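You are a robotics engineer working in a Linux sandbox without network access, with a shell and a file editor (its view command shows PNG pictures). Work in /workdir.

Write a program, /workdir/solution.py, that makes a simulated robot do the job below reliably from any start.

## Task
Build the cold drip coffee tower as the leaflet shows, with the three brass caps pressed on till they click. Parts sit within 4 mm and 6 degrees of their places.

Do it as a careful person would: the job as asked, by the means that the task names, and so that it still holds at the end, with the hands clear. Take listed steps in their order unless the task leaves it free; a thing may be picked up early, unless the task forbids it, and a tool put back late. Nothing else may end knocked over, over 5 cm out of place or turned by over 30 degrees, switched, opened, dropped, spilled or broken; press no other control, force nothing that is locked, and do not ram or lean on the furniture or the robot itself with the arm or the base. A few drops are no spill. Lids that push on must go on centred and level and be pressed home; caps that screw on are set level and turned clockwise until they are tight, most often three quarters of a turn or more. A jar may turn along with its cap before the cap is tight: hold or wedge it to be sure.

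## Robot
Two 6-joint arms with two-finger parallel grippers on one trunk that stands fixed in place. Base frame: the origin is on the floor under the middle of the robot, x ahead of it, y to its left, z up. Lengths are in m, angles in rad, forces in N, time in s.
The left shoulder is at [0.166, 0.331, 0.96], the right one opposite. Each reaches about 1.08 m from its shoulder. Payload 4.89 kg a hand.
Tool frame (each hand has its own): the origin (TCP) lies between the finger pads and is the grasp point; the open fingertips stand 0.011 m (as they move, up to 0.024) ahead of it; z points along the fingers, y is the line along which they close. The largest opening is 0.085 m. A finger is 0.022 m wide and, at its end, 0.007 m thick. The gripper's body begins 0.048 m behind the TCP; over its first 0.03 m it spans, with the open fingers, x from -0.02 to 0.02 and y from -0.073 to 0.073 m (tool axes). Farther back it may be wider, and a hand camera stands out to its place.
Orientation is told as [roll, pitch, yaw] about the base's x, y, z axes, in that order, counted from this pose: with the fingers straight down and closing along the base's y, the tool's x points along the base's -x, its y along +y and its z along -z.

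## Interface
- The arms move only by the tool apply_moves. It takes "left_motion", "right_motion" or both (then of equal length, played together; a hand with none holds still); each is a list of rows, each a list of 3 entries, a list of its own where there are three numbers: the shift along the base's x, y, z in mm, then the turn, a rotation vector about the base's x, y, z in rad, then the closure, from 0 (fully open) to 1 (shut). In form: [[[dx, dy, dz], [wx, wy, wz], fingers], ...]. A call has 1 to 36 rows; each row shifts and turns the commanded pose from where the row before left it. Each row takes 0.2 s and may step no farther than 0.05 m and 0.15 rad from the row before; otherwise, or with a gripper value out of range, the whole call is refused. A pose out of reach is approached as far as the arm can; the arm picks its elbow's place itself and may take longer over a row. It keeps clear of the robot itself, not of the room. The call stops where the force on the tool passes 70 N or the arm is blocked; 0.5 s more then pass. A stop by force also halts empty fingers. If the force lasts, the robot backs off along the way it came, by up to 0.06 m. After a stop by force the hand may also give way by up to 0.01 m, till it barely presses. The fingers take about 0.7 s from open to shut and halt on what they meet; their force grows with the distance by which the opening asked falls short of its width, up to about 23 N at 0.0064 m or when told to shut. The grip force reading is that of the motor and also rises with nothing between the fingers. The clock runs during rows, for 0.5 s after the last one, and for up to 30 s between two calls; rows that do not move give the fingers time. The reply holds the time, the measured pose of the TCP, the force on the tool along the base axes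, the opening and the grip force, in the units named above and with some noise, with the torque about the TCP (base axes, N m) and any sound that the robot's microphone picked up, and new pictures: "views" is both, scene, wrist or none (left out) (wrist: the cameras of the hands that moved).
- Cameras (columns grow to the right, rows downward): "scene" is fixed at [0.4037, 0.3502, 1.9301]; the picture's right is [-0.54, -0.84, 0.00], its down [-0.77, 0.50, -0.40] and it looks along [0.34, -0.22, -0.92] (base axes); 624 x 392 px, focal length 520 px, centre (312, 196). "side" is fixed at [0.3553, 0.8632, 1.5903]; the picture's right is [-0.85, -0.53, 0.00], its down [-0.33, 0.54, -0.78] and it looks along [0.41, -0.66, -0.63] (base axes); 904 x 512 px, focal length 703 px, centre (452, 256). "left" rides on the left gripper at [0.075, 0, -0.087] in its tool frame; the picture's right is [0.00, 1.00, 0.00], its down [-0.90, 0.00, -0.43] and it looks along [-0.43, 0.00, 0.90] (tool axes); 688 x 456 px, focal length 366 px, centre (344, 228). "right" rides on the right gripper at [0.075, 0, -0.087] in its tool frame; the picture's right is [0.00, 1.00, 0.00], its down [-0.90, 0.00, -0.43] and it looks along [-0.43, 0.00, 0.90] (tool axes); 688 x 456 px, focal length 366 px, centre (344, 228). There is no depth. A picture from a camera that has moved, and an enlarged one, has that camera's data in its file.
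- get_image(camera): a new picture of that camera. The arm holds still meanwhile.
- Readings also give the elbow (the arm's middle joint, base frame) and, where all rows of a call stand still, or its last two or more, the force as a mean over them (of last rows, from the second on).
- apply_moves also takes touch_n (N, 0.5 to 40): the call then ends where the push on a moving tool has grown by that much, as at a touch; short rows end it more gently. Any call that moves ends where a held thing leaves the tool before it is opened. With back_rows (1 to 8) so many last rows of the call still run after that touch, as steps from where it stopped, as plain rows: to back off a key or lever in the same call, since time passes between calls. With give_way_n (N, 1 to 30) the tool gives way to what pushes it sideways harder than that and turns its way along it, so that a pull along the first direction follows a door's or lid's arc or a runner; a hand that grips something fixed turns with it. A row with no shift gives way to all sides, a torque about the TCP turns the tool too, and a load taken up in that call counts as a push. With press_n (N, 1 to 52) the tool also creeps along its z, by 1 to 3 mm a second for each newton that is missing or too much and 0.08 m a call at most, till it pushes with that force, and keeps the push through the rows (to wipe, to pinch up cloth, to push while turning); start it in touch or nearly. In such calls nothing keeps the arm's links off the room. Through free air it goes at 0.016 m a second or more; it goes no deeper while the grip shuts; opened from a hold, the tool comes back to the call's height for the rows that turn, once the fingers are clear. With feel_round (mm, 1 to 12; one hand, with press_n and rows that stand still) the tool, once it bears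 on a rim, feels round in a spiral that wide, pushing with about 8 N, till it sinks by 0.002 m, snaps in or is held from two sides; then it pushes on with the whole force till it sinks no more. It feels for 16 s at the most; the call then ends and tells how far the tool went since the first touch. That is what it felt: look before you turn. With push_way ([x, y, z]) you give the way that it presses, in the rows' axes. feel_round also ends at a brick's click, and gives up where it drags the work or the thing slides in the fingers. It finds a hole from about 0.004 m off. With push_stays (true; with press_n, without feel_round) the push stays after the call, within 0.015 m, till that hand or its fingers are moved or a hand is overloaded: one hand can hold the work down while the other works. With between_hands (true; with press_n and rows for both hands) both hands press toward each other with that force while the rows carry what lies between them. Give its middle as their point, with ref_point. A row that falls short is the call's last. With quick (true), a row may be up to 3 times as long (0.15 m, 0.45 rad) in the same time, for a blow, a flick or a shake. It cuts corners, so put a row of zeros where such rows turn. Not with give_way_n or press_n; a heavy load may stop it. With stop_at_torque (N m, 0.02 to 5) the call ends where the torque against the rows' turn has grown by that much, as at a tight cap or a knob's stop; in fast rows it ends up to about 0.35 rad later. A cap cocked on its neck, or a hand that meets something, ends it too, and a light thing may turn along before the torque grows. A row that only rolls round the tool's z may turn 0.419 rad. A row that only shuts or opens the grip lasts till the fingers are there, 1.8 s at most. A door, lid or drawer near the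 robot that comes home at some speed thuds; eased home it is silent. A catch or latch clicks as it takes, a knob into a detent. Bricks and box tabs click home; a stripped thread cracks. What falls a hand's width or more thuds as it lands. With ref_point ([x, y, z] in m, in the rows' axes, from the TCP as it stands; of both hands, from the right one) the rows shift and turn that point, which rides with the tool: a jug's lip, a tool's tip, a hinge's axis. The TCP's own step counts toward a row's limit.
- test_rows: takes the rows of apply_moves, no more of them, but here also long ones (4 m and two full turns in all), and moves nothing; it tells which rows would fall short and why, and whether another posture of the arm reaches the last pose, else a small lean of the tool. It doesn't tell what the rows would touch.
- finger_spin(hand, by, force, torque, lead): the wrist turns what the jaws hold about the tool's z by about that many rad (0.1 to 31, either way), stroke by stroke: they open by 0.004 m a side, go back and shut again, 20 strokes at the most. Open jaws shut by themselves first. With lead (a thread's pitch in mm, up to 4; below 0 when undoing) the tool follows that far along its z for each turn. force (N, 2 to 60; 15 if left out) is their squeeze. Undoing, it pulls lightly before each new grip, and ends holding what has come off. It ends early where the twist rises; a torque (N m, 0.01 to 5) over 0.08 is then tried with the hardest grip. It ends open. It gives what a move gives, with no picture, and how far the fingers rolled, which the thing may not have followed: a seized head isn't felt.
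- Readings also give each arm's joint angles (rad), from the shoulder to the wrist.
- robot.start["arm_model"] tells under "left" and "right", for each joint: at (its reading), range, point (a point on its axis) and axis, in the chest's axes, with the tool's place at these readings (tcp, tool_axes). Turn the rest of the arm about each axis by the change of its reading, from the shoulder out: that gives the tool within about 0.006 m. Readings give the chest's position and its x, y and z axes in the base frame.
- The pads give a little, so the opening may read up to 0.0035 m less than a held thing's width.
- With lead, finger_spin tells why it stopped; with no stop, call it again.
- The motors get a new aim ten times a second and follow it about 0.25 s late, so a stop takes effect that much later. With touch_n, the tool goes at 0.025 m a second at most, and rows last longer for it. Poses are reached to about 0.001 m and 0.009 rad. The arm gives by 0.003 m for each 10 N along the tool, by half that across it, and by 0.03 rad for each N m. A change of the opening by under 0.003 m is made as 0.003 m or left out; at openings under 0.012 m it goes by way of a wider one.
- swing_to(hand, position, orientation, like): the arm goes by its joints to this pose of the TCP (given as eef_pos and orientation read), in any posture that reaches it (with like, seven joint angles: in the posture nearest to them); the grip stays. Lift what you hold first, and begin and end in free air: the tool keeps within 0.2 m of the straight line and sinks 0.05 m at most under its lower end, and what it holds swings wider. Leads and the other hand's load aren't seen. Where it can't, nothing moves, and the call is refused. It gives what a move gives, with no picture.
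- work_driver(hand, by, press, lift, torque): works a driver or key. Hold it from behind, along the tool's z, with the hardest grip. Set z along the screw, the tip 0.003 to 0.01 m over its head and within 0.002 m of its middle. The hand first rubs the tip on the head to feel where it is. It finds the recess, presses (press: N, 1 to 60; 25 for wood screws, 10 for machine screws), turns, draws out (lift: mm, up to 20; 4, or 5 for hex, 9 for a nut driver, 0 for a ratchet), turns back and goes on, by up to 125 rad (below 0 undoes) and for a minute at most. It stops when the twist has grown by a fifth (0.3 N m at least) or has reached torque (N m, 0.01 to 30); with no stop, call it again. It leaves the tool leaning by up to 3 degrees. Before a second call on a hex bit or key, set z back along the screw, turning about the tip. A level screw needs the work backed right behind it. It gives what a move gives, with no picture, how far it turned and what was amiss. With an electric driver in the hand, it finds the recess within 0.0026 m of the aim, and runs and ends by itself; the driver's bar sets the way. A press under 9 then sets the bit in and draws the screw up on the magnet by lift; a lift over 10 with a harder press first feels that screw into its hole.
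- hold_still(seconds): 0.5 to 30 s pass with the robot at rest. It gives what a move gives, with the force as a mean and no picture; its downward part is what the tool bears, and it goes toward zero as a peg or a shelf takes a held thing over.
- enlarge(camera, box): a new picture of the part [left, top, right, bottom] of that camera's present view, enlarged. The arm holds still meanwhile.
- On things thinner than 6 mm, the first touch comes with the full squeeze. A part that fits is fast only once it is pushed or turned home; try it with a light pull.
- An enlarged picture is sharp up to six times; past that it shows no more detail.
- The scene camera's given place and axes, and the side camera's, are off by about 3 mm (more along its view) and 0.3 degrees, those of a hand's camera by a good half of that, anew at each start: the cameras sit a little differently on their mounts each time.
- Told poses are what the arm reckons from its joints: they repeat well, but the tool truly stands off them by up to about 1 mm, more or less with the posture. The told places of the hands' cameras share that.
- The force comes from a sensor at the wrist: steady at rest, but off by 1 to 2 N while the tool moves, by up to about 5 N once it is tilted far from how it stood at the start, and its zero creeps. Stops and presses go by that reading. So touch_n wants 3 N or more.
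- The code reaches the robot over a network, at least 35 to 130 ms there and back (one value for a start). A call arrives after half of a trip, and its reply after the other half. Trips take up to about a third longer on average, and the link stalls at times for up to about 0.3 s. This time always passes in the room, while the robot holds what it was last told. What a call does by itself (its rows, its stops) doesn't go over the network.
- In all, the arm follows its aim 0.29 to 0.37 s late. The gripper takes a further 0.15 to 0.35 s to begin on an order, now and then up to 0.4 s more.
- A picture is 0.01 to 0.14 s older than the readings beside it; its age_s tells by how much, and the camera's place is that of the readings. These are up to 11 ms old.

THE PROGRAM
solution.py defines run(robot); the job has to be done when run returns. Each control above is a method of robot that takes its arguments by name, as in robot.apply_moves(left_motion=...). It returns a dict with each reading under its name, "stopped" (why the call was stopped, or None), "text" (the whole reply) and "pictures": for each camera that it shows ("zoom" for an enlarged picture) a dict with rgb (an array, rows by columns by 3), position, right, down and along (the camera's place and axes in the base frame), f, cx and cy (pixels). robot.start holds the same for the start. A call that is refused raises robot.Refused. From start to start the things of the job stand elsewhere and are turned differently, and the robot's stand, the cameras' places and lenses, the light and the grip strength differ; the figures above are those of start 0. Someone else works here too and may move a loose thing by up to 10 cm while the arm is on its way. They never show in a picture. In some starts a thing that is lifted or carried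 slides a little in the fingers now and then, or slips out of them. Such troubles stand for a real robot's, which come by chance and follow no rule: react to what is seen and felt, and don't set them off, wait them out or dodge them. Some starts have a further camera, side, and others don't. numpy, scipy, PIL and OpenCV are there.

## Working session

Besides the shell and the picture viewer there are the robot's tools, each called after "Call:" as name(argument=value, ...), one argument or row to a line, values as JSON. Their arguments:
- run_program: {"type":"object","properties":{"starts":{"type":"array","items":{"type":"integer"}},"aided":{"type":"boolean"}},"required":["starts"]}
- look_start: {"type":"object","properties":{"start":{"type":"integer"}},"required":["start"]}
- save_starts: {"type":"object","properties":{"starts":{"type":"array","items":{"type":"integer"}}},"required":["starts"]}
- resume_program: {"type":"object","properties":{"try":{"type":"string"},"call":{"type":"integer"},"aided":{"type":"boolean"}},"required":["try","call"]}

Start 0 reads:
t: 0.0
left_eef_pos: [0.403, 0.6198, 1.0572]
left_orientation: [0.0, 0.0, -0.002]
left_force: [0.0, 0.0, 0.0]
left_torque: [0.0, 0.0, 0.0]
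left_grip_width: 0.0852
left_grasp_force: 0.1
left_joint angles: [-0.873, -0.267, 0.0, 2.019, 1.752, 1.571, -0.873]
left_elbow: [-0.0071, 0.3299, 1.3699]
right_eef_pos: [0.5647, -0.1894, 1.091]
right_orientation: [0.0, 0.0, 0.0]
right_force: [0.0, 0.0, 0.0]
right_torque: [0.0, 0.0, 0.0]
right_grip_width: 0.0852
right_grasp_force: 0.1
right_joint angles: [0.185, 0.117, 0.0, 1.58, 1.696, 1.571, 0.185]
right_elbow: [0.1069, -0.4039, 1.3823]
chest position: [0.0001, -0.0, 0.9601]
chest axes: [[1.0, -0.0004, 0.0], [0.0004, 1.0, 0.0], [0.0, 0.0, 1.0]]
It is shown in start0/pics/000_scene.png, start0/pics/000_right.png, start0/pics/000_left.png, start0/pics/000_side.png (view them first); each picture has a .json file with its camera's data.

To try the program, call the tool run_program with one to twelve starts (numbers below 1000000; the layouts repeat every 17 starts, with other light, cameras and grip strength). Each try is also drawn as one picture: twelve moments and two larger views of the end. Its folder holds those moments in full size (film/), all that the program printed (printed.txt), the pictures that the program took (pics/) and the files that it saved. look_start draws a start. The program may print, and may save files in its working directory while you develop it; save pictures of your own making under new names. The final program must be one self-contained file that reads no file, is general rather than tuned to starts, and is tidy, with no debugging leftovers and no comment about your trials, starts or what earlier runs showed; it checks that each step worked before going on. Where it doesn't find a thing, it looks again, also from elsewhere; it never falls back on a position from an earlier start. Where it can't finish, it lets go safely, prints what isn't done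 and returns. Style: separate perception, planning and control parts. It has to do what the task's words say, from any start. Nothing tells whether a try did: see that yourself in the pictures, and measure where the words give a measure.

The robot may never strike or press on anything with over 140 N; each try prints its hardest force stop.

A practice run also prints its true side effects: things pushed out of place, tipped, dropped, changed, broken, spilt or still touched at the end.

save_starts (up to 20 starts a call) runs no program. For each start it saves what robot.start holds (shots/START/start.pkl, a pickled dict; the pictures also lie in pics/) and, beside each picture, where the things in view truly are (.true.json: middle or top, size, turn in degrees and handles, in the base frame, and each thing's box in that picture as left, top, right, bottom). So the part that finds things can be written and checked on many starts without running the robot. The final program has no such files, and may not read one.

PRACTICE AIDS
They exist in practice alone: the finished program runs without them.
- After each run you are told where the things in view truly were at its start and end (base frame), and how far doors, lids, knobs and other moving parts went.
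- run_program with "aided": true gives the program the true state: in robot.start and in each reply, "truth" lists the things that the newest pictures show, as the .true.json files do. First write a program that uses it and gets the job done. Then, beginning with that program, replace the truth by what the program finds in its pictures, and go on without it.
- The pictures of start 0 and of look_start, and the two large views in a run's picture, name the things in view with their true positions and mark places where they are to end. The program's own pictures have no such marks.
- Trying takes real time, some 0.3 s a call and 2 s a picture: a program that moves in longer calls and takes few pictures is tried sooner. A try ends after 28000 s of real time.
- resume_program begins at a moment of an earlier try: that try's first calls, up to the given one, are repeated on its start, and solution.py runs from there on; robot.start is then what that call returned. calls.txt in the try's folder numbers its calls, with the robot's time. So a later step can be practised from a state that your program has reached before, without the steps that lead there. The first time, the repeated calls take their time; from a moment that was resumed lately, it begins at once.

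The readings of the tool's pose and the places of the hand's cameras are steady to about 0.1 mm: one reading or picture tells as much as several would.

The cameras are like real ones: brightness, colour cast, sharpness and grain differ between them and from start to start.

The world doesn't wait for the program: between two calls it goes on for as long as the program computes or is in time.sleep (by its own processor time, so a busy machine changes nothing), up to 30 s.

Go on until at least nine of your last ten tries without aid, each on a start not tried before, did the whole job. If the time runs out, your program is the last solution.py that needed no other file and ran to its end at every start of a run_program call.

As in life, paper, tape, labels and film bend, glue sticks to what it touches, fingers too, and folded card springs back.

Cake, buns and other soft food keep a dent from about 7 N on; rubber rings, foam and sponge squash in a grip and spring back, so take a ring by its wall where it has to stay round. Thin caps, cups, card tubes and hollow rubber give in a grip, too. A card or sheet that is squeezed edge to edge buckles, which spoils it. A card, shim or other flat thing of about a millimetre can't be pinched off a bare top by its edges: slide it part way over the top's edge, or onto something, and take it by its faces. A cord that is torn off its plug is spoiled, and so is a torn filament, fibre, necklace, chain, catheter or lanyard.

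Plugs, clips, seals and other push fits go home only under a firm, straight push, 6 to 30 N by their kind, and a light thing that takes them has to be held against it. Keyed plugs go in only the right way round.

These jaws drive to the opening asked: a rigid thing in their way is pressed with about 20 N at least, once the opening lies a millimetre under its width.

```bash
cd /workdir; ls -laR . | head -50; nproc; free -g; python3 -c "import numpy, scipy, cv2, PIL; print(numpy.__version__, scipy.__version__, cv2.__version__, PIL.__version__)"; python3 --version
```

```text
.:
total 16
drwxr-xr-x  4 agent agent 4096 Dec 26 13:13 .
drwxr-xr-x 22 root  root  4096 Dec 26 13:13 ..
drwxr-xr-x  2 agent agent 4096 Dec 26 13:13 pics
drwxr-xr-x  3 agent agent 4096 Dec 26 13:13 start0

./pics:
total 8
drwxr-xr-x 2 agent agent 4096 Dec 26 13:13 .
drwxr-xr-x 4 agent agent 4096 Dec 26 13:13 ..

./start0:
total 12
drwxr-xr-x 3 agent agent 4096 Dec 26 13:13 .
drwxr-xr-x 4 agent agent 4096 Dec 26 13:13 ..
drwxr-xr-x 2 agent agent 4096 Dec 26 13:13 pics

./start0/pics:
total 1780
drwxr-xr-x 2 agent agent   4096 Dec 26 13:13 .
drwxr-xr-x 3 agent agent   4096 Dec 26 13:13 ..
-rw-r--r-- 1 agent agent    196 Jan  1  1970 000_left.json
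-rw-r--r-- 1 agent agent 416389 Jan  1  1970 000_left.png
-rw-r--r-- 1 agent agent    196 Jan  1  1970 000_right.json
-rw-r--r-- 1 agent agent 383336 Jan  1  1970 000_right.png
-rw-r--r-- 1 agent agent    199 Jan  1  1970 000_scene.json
-rw-r--r-- 1 agent agent 409494 Jan  1  1970 000_scene.png
-rw-r--r-- 1 agent agent    198 Jan  1  1970 000_side.json
-rw-r--r-- 1 agent agent 581720 Jan  1  1970 000_side.png
2
               total        used        free      shared  buff/cache   available
Mem:               3           0           3           0           0           3
Swap:              0           0           0
2.3.5 1.16.1 4.12.0 12.3.0
Python 3.13.15
```

View /workdir/start0/pics/000_scene.png

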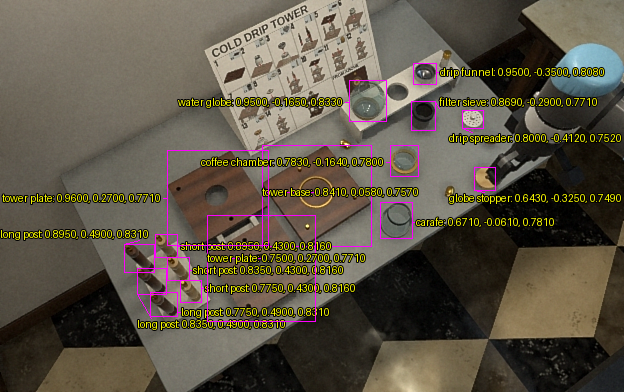

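View /workdir/start0/pics/000_right.png

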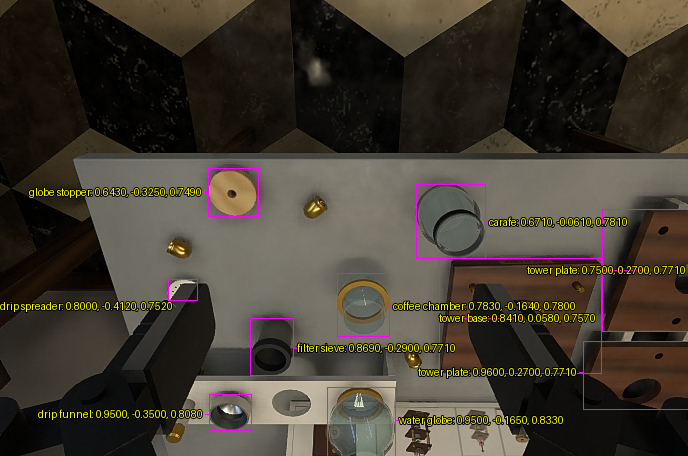

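View /workdir/start0/pics/000_left.png

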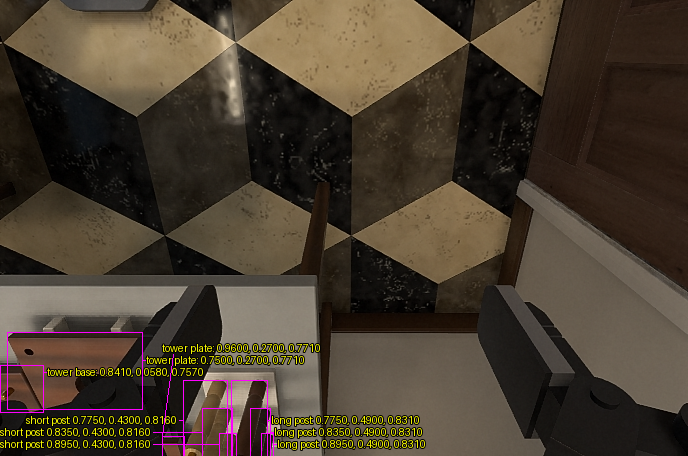

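View /workdir/start0/pics/000_side.png

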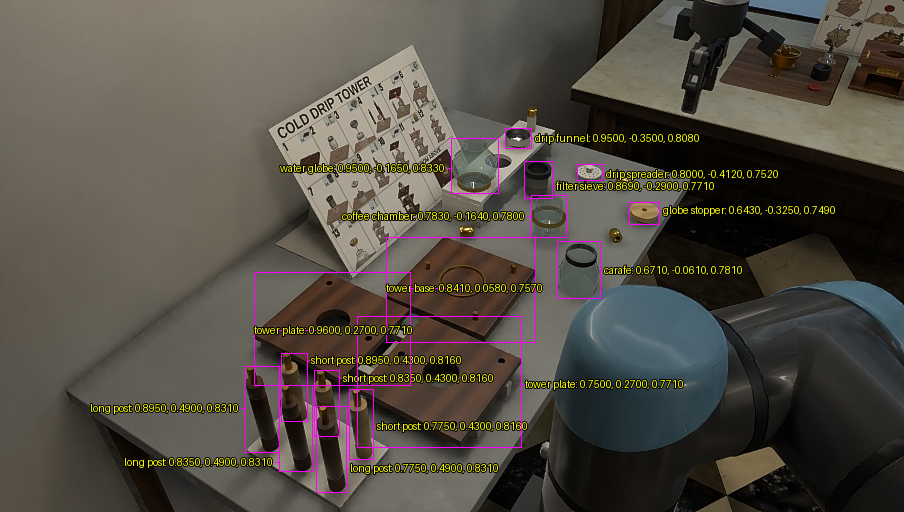

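Call:
save_starts(
  starts=[0,1,2,3,4,5,6,7,8,9,10,11,12,13,14,15,16],
)

```text
shots/0: start.pkl, pics/000_scene.true.json, pics/000_right.true.json, pics/000_left.true.json, pics/000_side.true.json
shots/1: start.pkl, pics/000_scene.true.json, pics/000_right.true.json, pics/000_left.true.json, pics/000_side.true.json
shots/2: start.pkl, pics/000_scene.true.json, pics/000_right.true.json, pics/000_left.true.json, pics/000_side.true.json
shots/3: start.pkl, pics/000_scene.true.json, pics/000_right.true.json, pics/000_left.true.json, pics/000_side.true.json
shots/4: start.pkl, pics/000_scene.true.json, pics/000_right.true.json, pics/000_left.true.json, pics/000_side.true.json
shots/5: start.pkl, pics/000_scene.true.json, pics/000_right.true.json, pics/000_left.true.json, pics/000_side.true.json
shots/6: start.pkl, pics/000_scene.true.json, pics/000_right.true.json, pics/000_left.true.json, pics/000_side.true.json
shots/7: start.pkl, pics/000_scene.true.json, pics/000_right.true.json, pics/000_left.true.json, pics/000_side.true.json
shots/8: start.pkl, pics/000_scene.true.json, pics/000_right.true.json, pics/000_left.true.json, pics/000_side.true.json
shots/9: start.pkl, pics/000_scene.true.json, pics/000_right.true.json, pics/000_left.true.json, pics/000_side.true.json
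shots/10: start.pkl, pics/000_scene.true.json, pics/000_right.true.json, pics/000_left.true.json, pics/000_side.true.json
shots/11: start.pkl, pics/000_scene.true.json, pics/000_right.true.json, pics/000_left.true.json, pics/000_side.true.json
shots/12: start.pkl, pics/000_scene.true.json, pics/000_right.true.json, pics/000_left.true.json, pics/000_side.true.json
shots/13: start.pkl, pics/000_scene.true.json, pics/000_right.true.json, pics/000_left.true.json, pics/000_side.true.json
shots/14: start.pkl, pics/000_scene.true.json, pics/000_right.true.json, pics/000_left.true.json, pics/000_side.true.json
shots/15: start.pkl, pics/000_scene.true.json, pics/000_right.true.json, pics/000_left.true.json, pics/000_side.true.json
shots/16: start.pkl, pics/000_scene.true.json, pics/000_right.true.json, pics/000_left.true.json, pics/000_side.true.json
```

```bash
cd /workdir; cat start0/pics/*.json; ls -R shots | head -40
```

```text
{"position": [0.328, 0.6203, 1.1438], "right": [0.0022, 1.0, -0.0005], "down": [0.9022, -0.0017, 0.4314], "along": [0.4314, -0.0013, -0.9022], "f": 365.5, "cx": 344.0, "cy": 228.0, "age_s": 0.032}{"position": [0.4893, -0.1889, 1.1786], "right": [0.0013, 1.0, -0.0005], "down": [0.9023, -0.0009, 0.431], "along": [0.431, -0.0011, -0.9023], "f": 365.5, "cx": 344.0, "cy": 228.0, "age_s": 0.026}{"position": [0.4037, 0.3502, 1.9301], "right": [-0.5419, -0.8404, 0.0], "down": [-0.7697, 0.4963, -0.4016], "along": [0.3375, -0.2176, -0.9158], "f": 520.1, "cx": 312.0, "cy": 196.0, "age_s": 0.077}{"position": [0.3553, 0.8632, 1.5903], "right": [-0.8492, -0.5281, 0.0], "down": [-0.3332, 0.5358, -0.7758], "along": [0.4097, -0.6588, -0.631], "f": 703.4, "cx": 452.0, "cy": 256.0, "age_s": 0.041}shots:
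0
1
10
11
12
13
14
15
16
2
3
4
5
6
7
8
9

shots/0:
pics
start.pkl

shots/0/pics:
000_left.json
000_left.png
000_left.true.json
000_right.json
000_right.png
000_right.true.json
000_scene.json
000_scene.png
000_scene.true.json
000_side.json
000_side.png
000_side.true.json

shots/1:
pics
start.pkl
```

```bash
cd /workdir; cat shots/0/pics/000_scene.true.json; echo; python3 -c "
import pickle
d=pickle.load(open('shots/0/start.pkl','rb'))
for k,v in d.items():
    if k=='pictures':
        for c,p in v.items(): print(c,{a:(b if a!='rgb' else b.shape) for a,b in p.items()})
    else: print(k,v)
"
```

```text
{"time_s": 0.0, "things": [{"name": "tower base", "centre": [0.841, 0.058, 0.757], "size": [0.196, 0.196, 0.035], "yaw": -89.0, "tilt": 0, "foot_top_z": [0.74, 0.775], "box": [262, 145, 371, 246]}, {"name": "long post", "centre": [0.775, 0.49, 0.831], "size": [0.023, 0.023, 0.162], "yaw": -90.0, "tilt": 0, "foot_top_z": [0.75, 0.912], "box": [150, 292, 177, 316]}, {"name": "short post", "centre": [0.775, 0.43, 0.816], "size": [0.023, 0.023, 0.132], "yaw": -90.0, "tilt": 0, "foot_top_z": [0.75, 0.882], "box": [180, 280, 201, 302]}, {"name": "long post", "centre": [0.835, 0.49, 0.831], "size": [0.023, 0.023, 0.162], "yaw": -90.0, "tilt": 0, "foot_top_z": [0.75, 0.912], "box": [137, 268, 166, 294]}, {"name": "short post", "centre": [0.835, 0.43, 0.816], "size": [0.023, 0.023, 0.132], "yaw": -90.0, "tilt": 0, "foot_top_z": [0.75, 0.882], "box": [167, 257, 189, 280]}, {"name": "long post", "centre": [0.895, 0.49, 0.831], "size": [0.023, 0.023, 0.162], "yaw": -90.0, "tilt": 0, "foot_top_z": [0.75, 0.912], "box": [124, 244, 154, 272]}, {"name": "short post", "centre": [0.895, 0.43, 0.816], "size": [0.023, 0.023, 0.132], "yaw": -90.0, "tilt": 0, "foot_top_z": [0.75, 0.882], "box":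 [155, 234, 177, 257]}, {"name": "tower plate", "centre": [0.75, 0.27, 0.771], "size": [0.18, 0.18, 0.012], "yaw": -90.0, "tilt": 0, "foot_top_z": [0.765, 0.777], "box": [207, 215, 315, 321]}, {"name": "tower plate", "centre": [0.96, 0.27, 0.771], "size": [0.18, 0.18, 0.012], "yaw": 90.0, "tilt": 0, "foot_top_z": [0.765, 0.777], "box": [167, 150, 268, 245]}, {"name": "carafe", "centre": [0.671, -0.061, 0.781], "size": [0.072, 0.072, 0.082], "yaw": 166.0, "tilt": 0, "foot_top_z": [0.74, 0.822], "box": [380, 202, 412, 238]}, {"name": "drip funnel", "centre": [0.95, -0.35, 0.808], "size": [0.056, 0.056, 0.04], "yaw": -90.0, "tilt": 0, "foot_top_z": [0.788, 0.828], "box": [413, 63, 436, 84]}, {"name": "coffee chamber", "centre": [0.783, -0.164, 0.78], "size": [0.068, 0.068, 0.08], "yaw": -28.0, "tilt": 0, "foot_top_z": [0.74, 0.82], "box": [390, 145, 418, 176]}, {"name": "filter sieve", "centre": [0.869, -0.29, 0.771], "size": [0.056, 0.056, 0.062], "yaw": -26.0, "tilt": 0, "foot_top_z": [0.74, 0.802], "box": [411, 101, 435, 130]}, {"name": "drip spreader", "centre": [0.8, -0.412, 0.752], "size": [0.054, 0.054, 0.025], "yaw": 67.0, "tilt": 0, "foot_top_z": [0.74, 0.765], "box": [462, 110, 483, 128]}, {"name": "water globe", "centre": [0.95, -0.165, 0.833], "size": [0.092, 0.092, 0.122], "yaw": -90.0, "tilt": 0, "foot_top_z": [0.772, 0.894], "box": [349, 80, 386, 121]}, {"name": "globe stopper", "centre": [0.643, -0.325, 0.749], "size": [0.058, 0.058, 0.019], "yaw": -101.0, "tilt": 0, "foot_top_z": [0.74, 0.759], "box": [474, 167, 495, 190]}]}
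stopped None
text t: 0.0
left_eef_pos: [0.403, 0.6198, 1.0572]
left_orientation: [0.0, 0.0, -0.002]
left_force: [0.0, 0.0, 0.0]
left_torque: [0.0, 0.0, 0.0]
left_grip_width: 0.0852
left_grasp_force: 0.1
left_joint angles: [-0.873, -0.267, 0.0, 2.019, 1.752, 1.571, -0.873]
left_elbow: [-0.0071, 0.3299, 1.3699]
right_eef_pos: [0.5647, -0.1894, 1.091]
right_orientation: [0.0, 0.0, 0.0]
right_force: [0.0, 0.0, 0.0]
right_torque: [0.0, 0.0, 0.0]
right_grip_width: 0.0852
right_grasp_force: 0.1
right_joint angles: [0.185, 0.117, 0.0, 1.58, 1.696, 1.571, 0.185]
right_elbow: [0.1069, -0.4039, 1.3823]
chest position: [0.0001, -0.0, 0.9601]
chest axes: [[1.0, -0.0004, 0.0], [0.0004, 1.0, 0.0], [0.0, 0.0, 1.0]]
t 0.0
left_eef_pos [0.403, 0.6198, 1.0572]
left_orientation [0.0, 0.0, -0.002]
left_force [0.0, 0.0, 0.0]
left_torque [0.0, 0.0, 0.0]
left_grip_width 0.0852
left_grasp_force 0.1
left_joint angles [-0.873, -0.267, 0.0, 2.019, 1.752, 1.571, -0.873]
left_elbow [-0.0071, 0.3299, 1.3699]
right_eef_pos [0.5647, -0.1894, 1.091]
right_orientation [0.0, 0.0, 0.0]
right_force [0.0, 0.0, 0.0]
right_torque [0.0, 0.0, 0.0]
right_grip_width 0.0852
right_grasp_force 0.1
right_joint angles [0.185, 0.117, 0.0, 1.58, 1.696, 1.571, 0.185]
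right_elbow [0.1069, -0.4039, 1.3823]
chest position [0.0001, -0.0, 0.9601]
chest axes [[1.0, -0.0004, 0.0], [0.0004, 1.0, 0.0], [0.0, 0.0, 1.0]]
scene {'position': array([0.4037, 0.3502, 1.9301]), 'right': array([-0.5419, -0.8404,  0.    ]), 'down': array([-0.7697,  0.4963, -0.4016]), 'along': array([ 0.3375, -0.2176, -0.9158]), 'f': 520.1, 'cx': 312.0, 'cy': 196.0, 'age_s': 0.077, 'rgb': (392, 624, 3)}
right {'position': array([ 0.4893, -0.1889,  1.1786]), 'right': array([ 1.3e-03,  1.0e+00, -5.0e-04]), 'down': array([ 9.023e-01, -9.000e-04,  4.310e-01]), 'along': array([ 0.431 , -0.0011, -0.9023]), 'f': 365.5, 'cx': 344.0, 'cy': 228.0, 'age_s': 0.026, 'rgb': (456, 688, 3)}
left {'position': array([0.328 , 0.6203, 1.1438]), 'right': array([ 2.2e-03,  1.0e+00, -5.0e-04]), 'down': array([ 0.9022, -0.0017,  0.4314]), 'along': array([ 0.4314, -0.0013, -0.9022]), 'f': 365.5, 'cx': 344.0, 'cy': 228.0, 'age_s': 0.032, 'rgb': (456, 688, 3)}
side {'position': array([0.3553, 0.8632, 1.5903]), 'right': array([-0.8492, -0.5281,  0.    ]), 'down': array([-0.3332,  0.5358, -0.7758]), 'along': array([ 0.4097, -0.6588, -0.631 ]), 'f': 703.4, 'cx': 452.0, 'cy': 256.0, 'age_s': 0.041, 'rgb': (512, 904, 3)}
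arm_model {'left': {'at': [-0.87284, -0.26704, 0.0, 2.01917, 1.75283, 1.57062, -0.87354], 'range': [[-2.96706, 2.96706], [-1.65806, 1.95477], [0.0, 0.0], [0.03491, 2.86234], [-1.15192, 4.76475], [-2.96706, 2.96706], [-3.05433, 3.05433]], 'point': [[0.06, 0.42, 0.0], [0.1657, 0.3313, 0.0], [0.1657, 0.3313, 0.0], [-0.0067, 0.3296, 0.4099], [0.2411, 0.625, 0.3392], [0.3384, 0.5434, 0.3392], [0.4027, 0.6201, 0.2393]], 'axis': [[0.0, 0.0, -1.0], [-0.7662, 0.6426, 0.0], [0.0, 0.0, 0.0], [-0.7662, 0.6426, 0.0], [0.7662, -0.6426, 0.0], [0.6426, 0.7662, 0.0006], [-0.0005, -0.0003, 1.0]], 'slides': [False, False, False, False, False, False, False], 'tcp': [0.4028, 0.6201, 0.0972], 'tool_axes': [[-1.0, 0.0006, -0.0005], [0.0006, 1.0, 0.0003], [0.0005, 0.0003, -1.0]]}, 'right': {'at': [0.185, 0.11694, 0.0, 1.57952, 1.69681, 1.57062, 0.18483], 'range': [[-2.96706, 2.96706], [-1.65806, 1.95477], [0.0, 0.0], [0.03491, 2.86234], [-1.15192, 4.76475], [-2.96706, 2.96706], [-3.05433, 3.05433]], 'point': [[0.06, -0.42, 0.0], [0.0346, -0.2844, 0.0], [0.0346, -0.2844, 0.0], [0.1074, -0.404, 0.4221], [0.4897, -0.3324, 0.373], [0.4663, -0.2076, 0.373], [0.5647, -0.1892, 0.273]], 'axis': [[0.0, 0.0, 1.0], [-0.184, 0.9829, 0.0], [0.0, 0.0, 0.0], [-0.184, 0.9829, 0.0], [0.184, -0.9829, 0.0], [-0.9829, -0.184, -0.0004], [0.0004, 0.0003, -1.0]], 'slides': [False, False, False, False, False, False, False], 'tcp': [0.5647, -0.1891, 0.131], 'tool_axes': [[-1.0, -0.0002, -0.0004], [-0.0002, 1.0, 0.0003], [0.0004, 0.0003, -1.0]]}}
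```

```bash
cd /workdir; python3 -c "
import json,pickle,glob
for s in range(17):
    d=pickle.load(open(f'shots/{s}/start.pkl','rb'))
    print('=== start',s,d['left_eef_pos'],d['right_eef_pos'],d['chest position'],d['chest axes'][0], {c:(p['rgb'].shape,p['f'],list(p['position'])) for c,p in d['pictures'].items() if c=='scene'}, list(d['pictures']))
    t=json.load(open(f'shots/{s}/pics/000_scene.true.json'))
    for th in t['things']:
        print('   ',th['name'],th['centre'],th['size'],th['yaw'],th['tilt'],th['foot_top_z'])
" | sed 's/np.float64//g' | head -110
python3 -c "
from PIL import Image
ims=[Image.open(f'/workdir/shots/{s}/pics/000_scene.png') for s in range(17)]
print([i.size for i in ims])
W=Image.new('RGB',(624*3,400*3))
for k in range(9): W.paste(ims[k],((k%3)*624,(k//3)*400))
W.save('/tmp/m1.png')
W=Image.new('RGB',(624*3,400*3))
for k in range(8): W.paste(ims[k+9],((k%3)*624,(k//3)*400))
W.save('/tmp/m2.png')
"
```

```text
=== start 0 [0.403, 0.6198, 1.0572] [0.5647, -0.1894, 1.091] [0.0001, -0.0, 0.9601] [1.0, -0.0004, 0.0] {'scene': ((392, 624, 3), 520.1, [(0.4037), (0.3502), (1.9301)])} ['scene', 'right', 'left', 'side']
    tower base [0.841, 0.058, 0.757] [0.196, 0.196, 0.035] -89.0 0 [0.74, 0.775]
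    long post [0.775, 0.49, 0.831] [0.023, 0.023, 0.162] -90.0 0 [0.75, 0.912]
    short post [0.775, 0.43, 0.816] [0.023, 0.023, 0.132] -90.0 0 [0.75, 0.882]
    long post [0.835, 0.49, 0.831] [0.023, 0.023, 0.162] -90.0 0 [0.75, 0.912]
    short post [0.835, 0.43, 0.816] [0.023, 0.023, 0.132] -90.0 0 [0.75, 0.882]
    long post [0.895, 0.49, 0.831] [0.023, 0.023, 0.162] -90.0 0 [0.75, 0.912]
    short post [0.895, 0.43, 0.816] [0.023, 0.023, 0.132] -90.0 0 [0.75, 0.882]
    tower plate [0.75, 0.27, 0.771] [0.18, 0.18, 0.012] -90.0 0 [0.765, 0.777]
    tower plate [0.96, 0.27, 0.771] [0.18, 0.18, 0.012] 90.0 0 [0.765, 0.777]
    carafe [0.671, -0.061, 0.781] [0.072, 0.072, 0.082] 166.0 0 [0.74, 0.822]
    drip funnel [0.95, -0.35, 0.808] [0.056, 0.056, 0.04] -90.0 0 [0.788, 0.828]
    coffee chamber [0.783, -0.164, 0.78] [0.068, 0.068, 0.08] -28.0 0 [0.74, 0.82]
    filter sieve [0.869, -0.29, 0.771] [0.056, 0.056, 0.062] -26.0 0 [0.74, 0.802]
    drip spreader [0.8, -0.412, 0.752] [0.054, 0.054, 0.025] 67.0 0 [0.74, 0.765]
    water globe [0.95, -0.165, 0.833] [0.092, 0.092, 0.122] -90.0 0 [0.772, 0.894]
    globe stopper [0.643, -0.325, 0.749] [0.058, 0.058, 0.019] -101.0 0 [0.74, 0.759]
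=== start 1 [0.5738, 0.3176, 1.102] [0.6559, -0.1503, 1.0274] [-0.0, 0.0, 0.9601] [1.0, -0.0004, 0.0] {'scene': ((392, 624, 3), 390.2, [(0.5354), (0.2768), (1.8447)])} ['scene', 'right', 'left', 'side']
    tower base [0.841, 0.142, 0.757] [0.196, 0.196, 0.035] -86.0 0 [0.74, 0.775]
    long post [0.775, 0.59, 0.831] [0.023, 0.023, 0.162] -90.0 0 [0.75, 0.912]
    short post [0.775, 0.53, 0.816] [0.023, 0.023, 0.132] -90.0 0 [0.75, 0.882]
    long post [0.835, 0.59, 0.831] [0.023, 0.023, 0.162] -90.0 0 [0.75, 0.912]
    short post [0.835, 0.53, 0.816] [0.023, 0.023, 0.132] -90.0 0 [0.75, 0.882]
    long post [0.895, 0.59, 0.831] [0.023, 0.023, 0.162] -90.0 0 [0.75, 0.912]
    short post [0.895, 0.53, 0.816] [0.023, 0.023, 0.132] -90.0 0 [0.75, 0.882]
    tower plate [0.75, 0.37, 0.771] [0.18, 0.18, 0.012] -90.0 0 [0.765, 0.777]
    tower plate [0.96, 0.37, 0.771] [0.18, 0.18, 0.012] 90.0 0 [0.765, 0.777]
    carafe [0.676, 0.117, 0.781] [0.072, 0.072, 0.082] -4.0 0 [0.74, 0.822]
    drip funnel [0.95, -0.25, 0.808] [0.056, 0.056, 0.04] -90.0 0 [0.788, 0.828]
    coffee chamber [0.753, -0.265, 0.78] [0.068, 0.068, 0.08] -148.0 0 [0.74, 0.82]
    filter sieve [1.052, -0.258, 0.771] [0.056, 0.056, 0.062] 86.0 0 [0.74, 0.802]
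    drip spreader [0.824, -0.377, 0.752] [0.054, 0.054, 0.025] -79.0 0 [0.74, 0.765]
    water globe [0.95, -0.065, 0.833] [0.092, 0.092, 0.122] -90.0 0 [0.772, 0.894]
    globe stopper [0.763, -0.09, 0.749] [0.058, 0.058, 0.019] -21.0 0 [0.74, 0.759]
=== start 2 [0.574, 0.2267, 1.0416] [0.5455, -0.2571, 1.0521] [-0.0001, -0.0001, 0.9598] [1.0, -0.0004, 0.0] {'scene': ((392, 624, 3), 487.1, [(0.4936), (-0.1397), (1.8472)])} ['scene', 'right', 'left', 'side']
    tower base [0.812, 0.005, 0.757] [0.196, 0.196, 0.035] -175.0 0 [0.74, 0.775]
    long post [0.775, 0.44, 0.831] [0.023, 0.023, 0.162] -90.0 0 [0.75, 0.912]
    short post [0.775, 0.38, 0.816] [0.023, 0.023, 0.132] -90.0 0 [0.75, 0.882]
    long post [0.835, 0.44, 0.831] [0.023, 0.023, 0.162] -90.0 0 [0.75, 0.912]
    short post [0.835, 0.38, 0.816] [0.023, 0.023, 0.132] -90.0 0 [0.75, 0.882]
    long post [0.895, 0.44, 0.831] [0.023, 0.023, 0.162] -90.0 0 [0.75, 0.912]
    short post [0.895, 0.38, 0.816] [0.023, 0.023, 0.132] -90.0 0 [0.75, 0.882]
    tower plate [0.75, 0.22, 0.771] [0.18, 0.18, 0.012] -90.0 0 [0.765, 0.777]
    tower plate [0.96, 0.22, 0.771] [0.18, 0.18, 0.012] 90.0 0 [0.765, 0.777]
    carafe [0.716, -0.236, 0.781] [0.072, 0.072, 0.082] -109.0 0 [0.74, 0.822]
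    drip funnel [0.95, -0.4, 0.808] [0.056, 0.056, 0.04] -90.0 0 [0.788, 0.828]
    coffee chamber [0.849, -0.23, 0.78] [0.068, 0.068, 0.08] -97.0 0 [0.74, 0.82]
    filter sieve [0.818, -0.488, 0.771] [0.056, 0.056, 0.062] 169.0 0 [0.74, 0.802]
    drip spreader [0.85, -0.399, 0.752] [0.054, 0.054, 0.025] 71.0 0 [0.74, 0.765]
    water globe [0.95, -0.215, 0.833] [0.092, 0.092, 0.122] -90.0 0 [0.772, 0.894]
    globe stopper [0.695, -0.479, 0.749] [0.058, 0.058, 0.019] 76.0 0 [0.74, 0.759]
=== start 3 [0.6056, 0.2847, 0.9999] [0.5473, -0.1214, 0.9996] [-0.0001, 0.0001, 0.96] [1.0, -0.0004, 0.0] {'scene': ((392, 624, 3), 538.5, [(0.4129), (0.4522), (2.1463)])} ['scene', 'right', 'left', 'side']
    tower base [0.853, 0.08, 0.757] [0.196, 0.196, 0.035] -90.0 0 [0.74, 0.775]
    long post [0.775, 0.54, 0.831] [0.023, 0.023, 0.162] -90.0 0 [0.75, 0.912]
    short post [0.775, 0.48, 0.816] [0.023, 0.023, 0.132] -90.0 0 [0.75, 0.882]
    long post [0.835, 0.54, 0.831] [0.023, 0.023, 0.162] -90.0 0 [0.75, 0.912]
    short post [0.835, 0.48, 0.816] [0.023, 0.023, 0.132] -90.0 0 [0.75, 0.882]
    long post [0.895, 0.54, 0.831] [0.023, 0.023, 0.162] -90.0 0 [0.75, 0.912]
    short post [0.895, 0.48, 0.816] [0.023, 0.023, 0.132] -90.0 0 [0.75, 0.882]
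    tower plate [0.75, 0.32, 0.771] [0.18, 0.18, 0.012] -90.0 0 [0.765, 0.777]
    tower plate [0.96, 0.32, 0.771] [0.18, 0.18, 0.012] 90.0 0 [0.765, 0.777]
    carafe [0.675, 0.089, 0.781] [0.072, 0.072, 0.082] 117.0 0 [0.74, 0.822]
    drip funnel [0.95, -0.3, 0.808] [0.056, 0.056, 0.04] -90.0 0 [0.788, 0.828]
    coffee chamber [0.813, -0.408, 0.78] [0.068, 0.068, 0.08] 86.0 0 [0.74, 0.82]
    filter sieve [0.714, -0.11, 0.771] [0.056, 0.056, 0.062] -178.0 0 [0.74, 0.802]
    drip spreader [0.714, -0.41, 0.752] [0.054, 0.054, 0.025] 60.0 0 [0.74, 0.765]
    water globe [0.95, -0.115, 0.833] [0.092, 0.092, 0.122] -90.0 0 [0.772, 0.894]
    globe stopper [0.683, -0.321, 0.749] [0.058, 0.058, 0.019] -81.0 0 [0.74, 0.759]
=== start 4 [0.6559, 0.2291, 0.998] [0.5255, -0.1949, 1.0618] [0.0001, -0.0001, 0.96] [1.0, 0.0, 0.0] {'scene': ((392, 624, 3), 466.7, [(0.5766), (-0.0748), (1.8908)])} ['scene', 'right', 'left', 'side']
    tower base [0.886, 0.042, 0.757] [0.196, 0.196, 0.035] 7.0 0 [0.74, 0.775]
    long post [0.775, 0.49, 0.831] [0.023, 0.023, 0.162] -90.0 0 [0.75, 0.912]
    short post [0.775, 0.43, 0.816] [0.023, 0.023, 0.132] -90.0 0 [0.75, 0.882]
    long post [0.835, 0.49, 0.831] [0.023, 0.023, 0.162] -90.0 0 [0.75, 0.912]
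    short post [0.835, 0.43, 0.816] [0.023, 0.023, 0.132] -90.0 0 [0.75, 0.882]
    long post [0.895, 0.49, 0.831] [0.023, 0.023, 0.162] -90.0 0 [0.75, 0.912]
    short post [0.895, 0.43, 0.816] [0.023, 0.023, 0.132] -90.0 0 [0.75, 0.882]
    tower plate [0.75, 0.27, 0.771] [0.18, 0.18, 0.012] -90.0 0 [0.765, 0.777]
    tower plate [0.96, 0.27, 0.771] [0.18, 0.18, 0.012] 90.0 0 [0.765, 0.777]
    carafe [0.707, -0.193, 0.781] [0.072, 0.072, 0.082] -23.0 0 [0.74, 0.822]
    drip funnel [0.95, -0.35, 0.808] [0.056, 0.056, 0.04] -90.0 0 [0.788, 0.828]
    coffee chamber [0.95, -0.265, 0.801] [0.068, 0.068, 0.08] -90.0 0 [0.761, 0.841]
    filter sieve [1.028, -0.441, 0.771] [0.056, 0.056, 0.062] 91.0 0 [0.74, 0.802]
    drip spreader [0.836, -0.421, 0.752] [0.054, 0.054, 0.025] 51.0 0 [0.74, 0.765]
    water globe [0.95, -0.165, 0.833] [0.092, 0.092, 0.122] -90.0 0 [0.772, 0.894]
    globe stopper [0.81, -0.268, 0.749] [0.058, 0.058, 0.019] -27.0 0 [0.74, 0.759]
=== start 5 [0.6365, 0.3018, 1.0153] [0.6888, -0.2633, 1.0044] [0.0, 0.0001, 0.9599] [1.0, -0.0004, 0.0] {'scene': ((392, 624, 3), 538.5, [(0.5525), (0.0837), (1.8581)])} ['scene', 'right', 'left', 'side']
    tower base [0.88, 0.05, 0.757] [0.196, 0.196, 0.035] -82.0 0 [0.74, 0.775]
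    long post [0.775, 0.49, 0.831] [0.023, 0.023, 0.162] -90.0 0 [0.75, 0.912]
    short post [0.775, 0.43, 0.816] [0.023, 0.023, 0.132] -90.0 0 [0.75, 0.882]
    long post [0.835, 0.49, 0.831] [0.023, 0.023, 0.162] -90.0 0 [0.75, 0.912]
    short post [0.835, 0.43, 0.816] [0.023, 0.023, 0.132] -90.0 0 [0.75, 0.882]
    long post [0.895, 0.49, 0.831] [0.023, 0.023, 0.162] -90.0 0 [0.75, 0.912]
    short post [0.895, 0.43, 0.816] [0.023, 0.023, 0.132] -90.0 0 [0.75, 0.882]
    tower plate [0.75, 0.27, 0.771] [0.18, 0.18, 0.012] -90.0 0 [0.765, 0.777]
    tower plate [0.96, 0.27, 0.771] [0.18, 0.18, 0.012] 90.0 0 [0.765, 0.777]
    carafe [0.833, -0.134, 0.781] [0.072, 0.072, 0.082] 49.0 0 [0.74, 0.822]
    drip funnel [0.95, -0.35, 0.808] [0.056, 0.056, 0.04] -90.0 0 [0.788, 0.828]
    coffee chamber [0.95, -0.265, 0.801] [0.068, 0.068, 0.08] -90.0 0 [0.761, 0.841]
    filter sieve [0.828, -0.258, 0.771] [0.056, 0.056, 0.062] -88.0 0 [0.74, 0.802]
    drip spreader [1.024, -0.397, 0.752] [0.054, 0.054, 0.025] 41.0 0 [0.74, 0.765]
    water globe [0.95, -0.165, 0.833] [0.092, 0.092, 0.122] -90.0 0 [0.772, 0.894]
    globe stopper [0.684, -0.248, 0.749] [0.058, 0.058, 0.019] -7.0 0 [0.74, 0.759]
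=== start 6 [0.5761, 0.2419, 1.0264] [0.6429, -0.2421, 1.0489] [-0.0, -0.0, 0.9599] [1.0, -0.0004, 0.0] {'scene': ((392, 624, 3), 436.7, [(0.5582), (0.1233), (1.8565)])} ['scene', 'right', 'left', 'side']
    tower base [0.849, -0.039, 0.757] [0.196, 0.196, 0.035] -83.0 0 [0.74, 0.775]
    long post [0.775, 0.44, 0.831] [0.023, 0.023, 0.162] -90.0 0 [0.75, 0.912]
    short post [0.775, 0.38, 0.816] [0.023, 0.023, 0.132] -90.0 0 [0.75, 0.882]
    long post [0.835, 0.44, 0.831] [0.023, 0.023, 0.162] -90.0 0 [0.75, 0.912]
    short post [0.835, 0.38, 0.816] [0.023, 0.023, 0.132] -90.0 0 [0.75, 0.882]
    long post [0.895, 0.44, 0.831] [0.023, 0.023, 0.162] -90.0 0 [0.75, 0.912]
    short post [0.895, 0.38, 0.816] [0.023, 0.023, 0.132] -90.0 0 [0.75, 0.882]
[(624, 392), (624, 392), (624, 392), (624, 392), (624, 392), (624, 392), (624, 392), (624, 392), (624, 392), (624, 392), (624, 392), (624, 392), (624, 392), (624, 392), (624, 392), (624, 392), (624, 392)]Exception ignored on flushing sys.stdout:
BrokenPipeError: [Errno 32] Broken pipe
```

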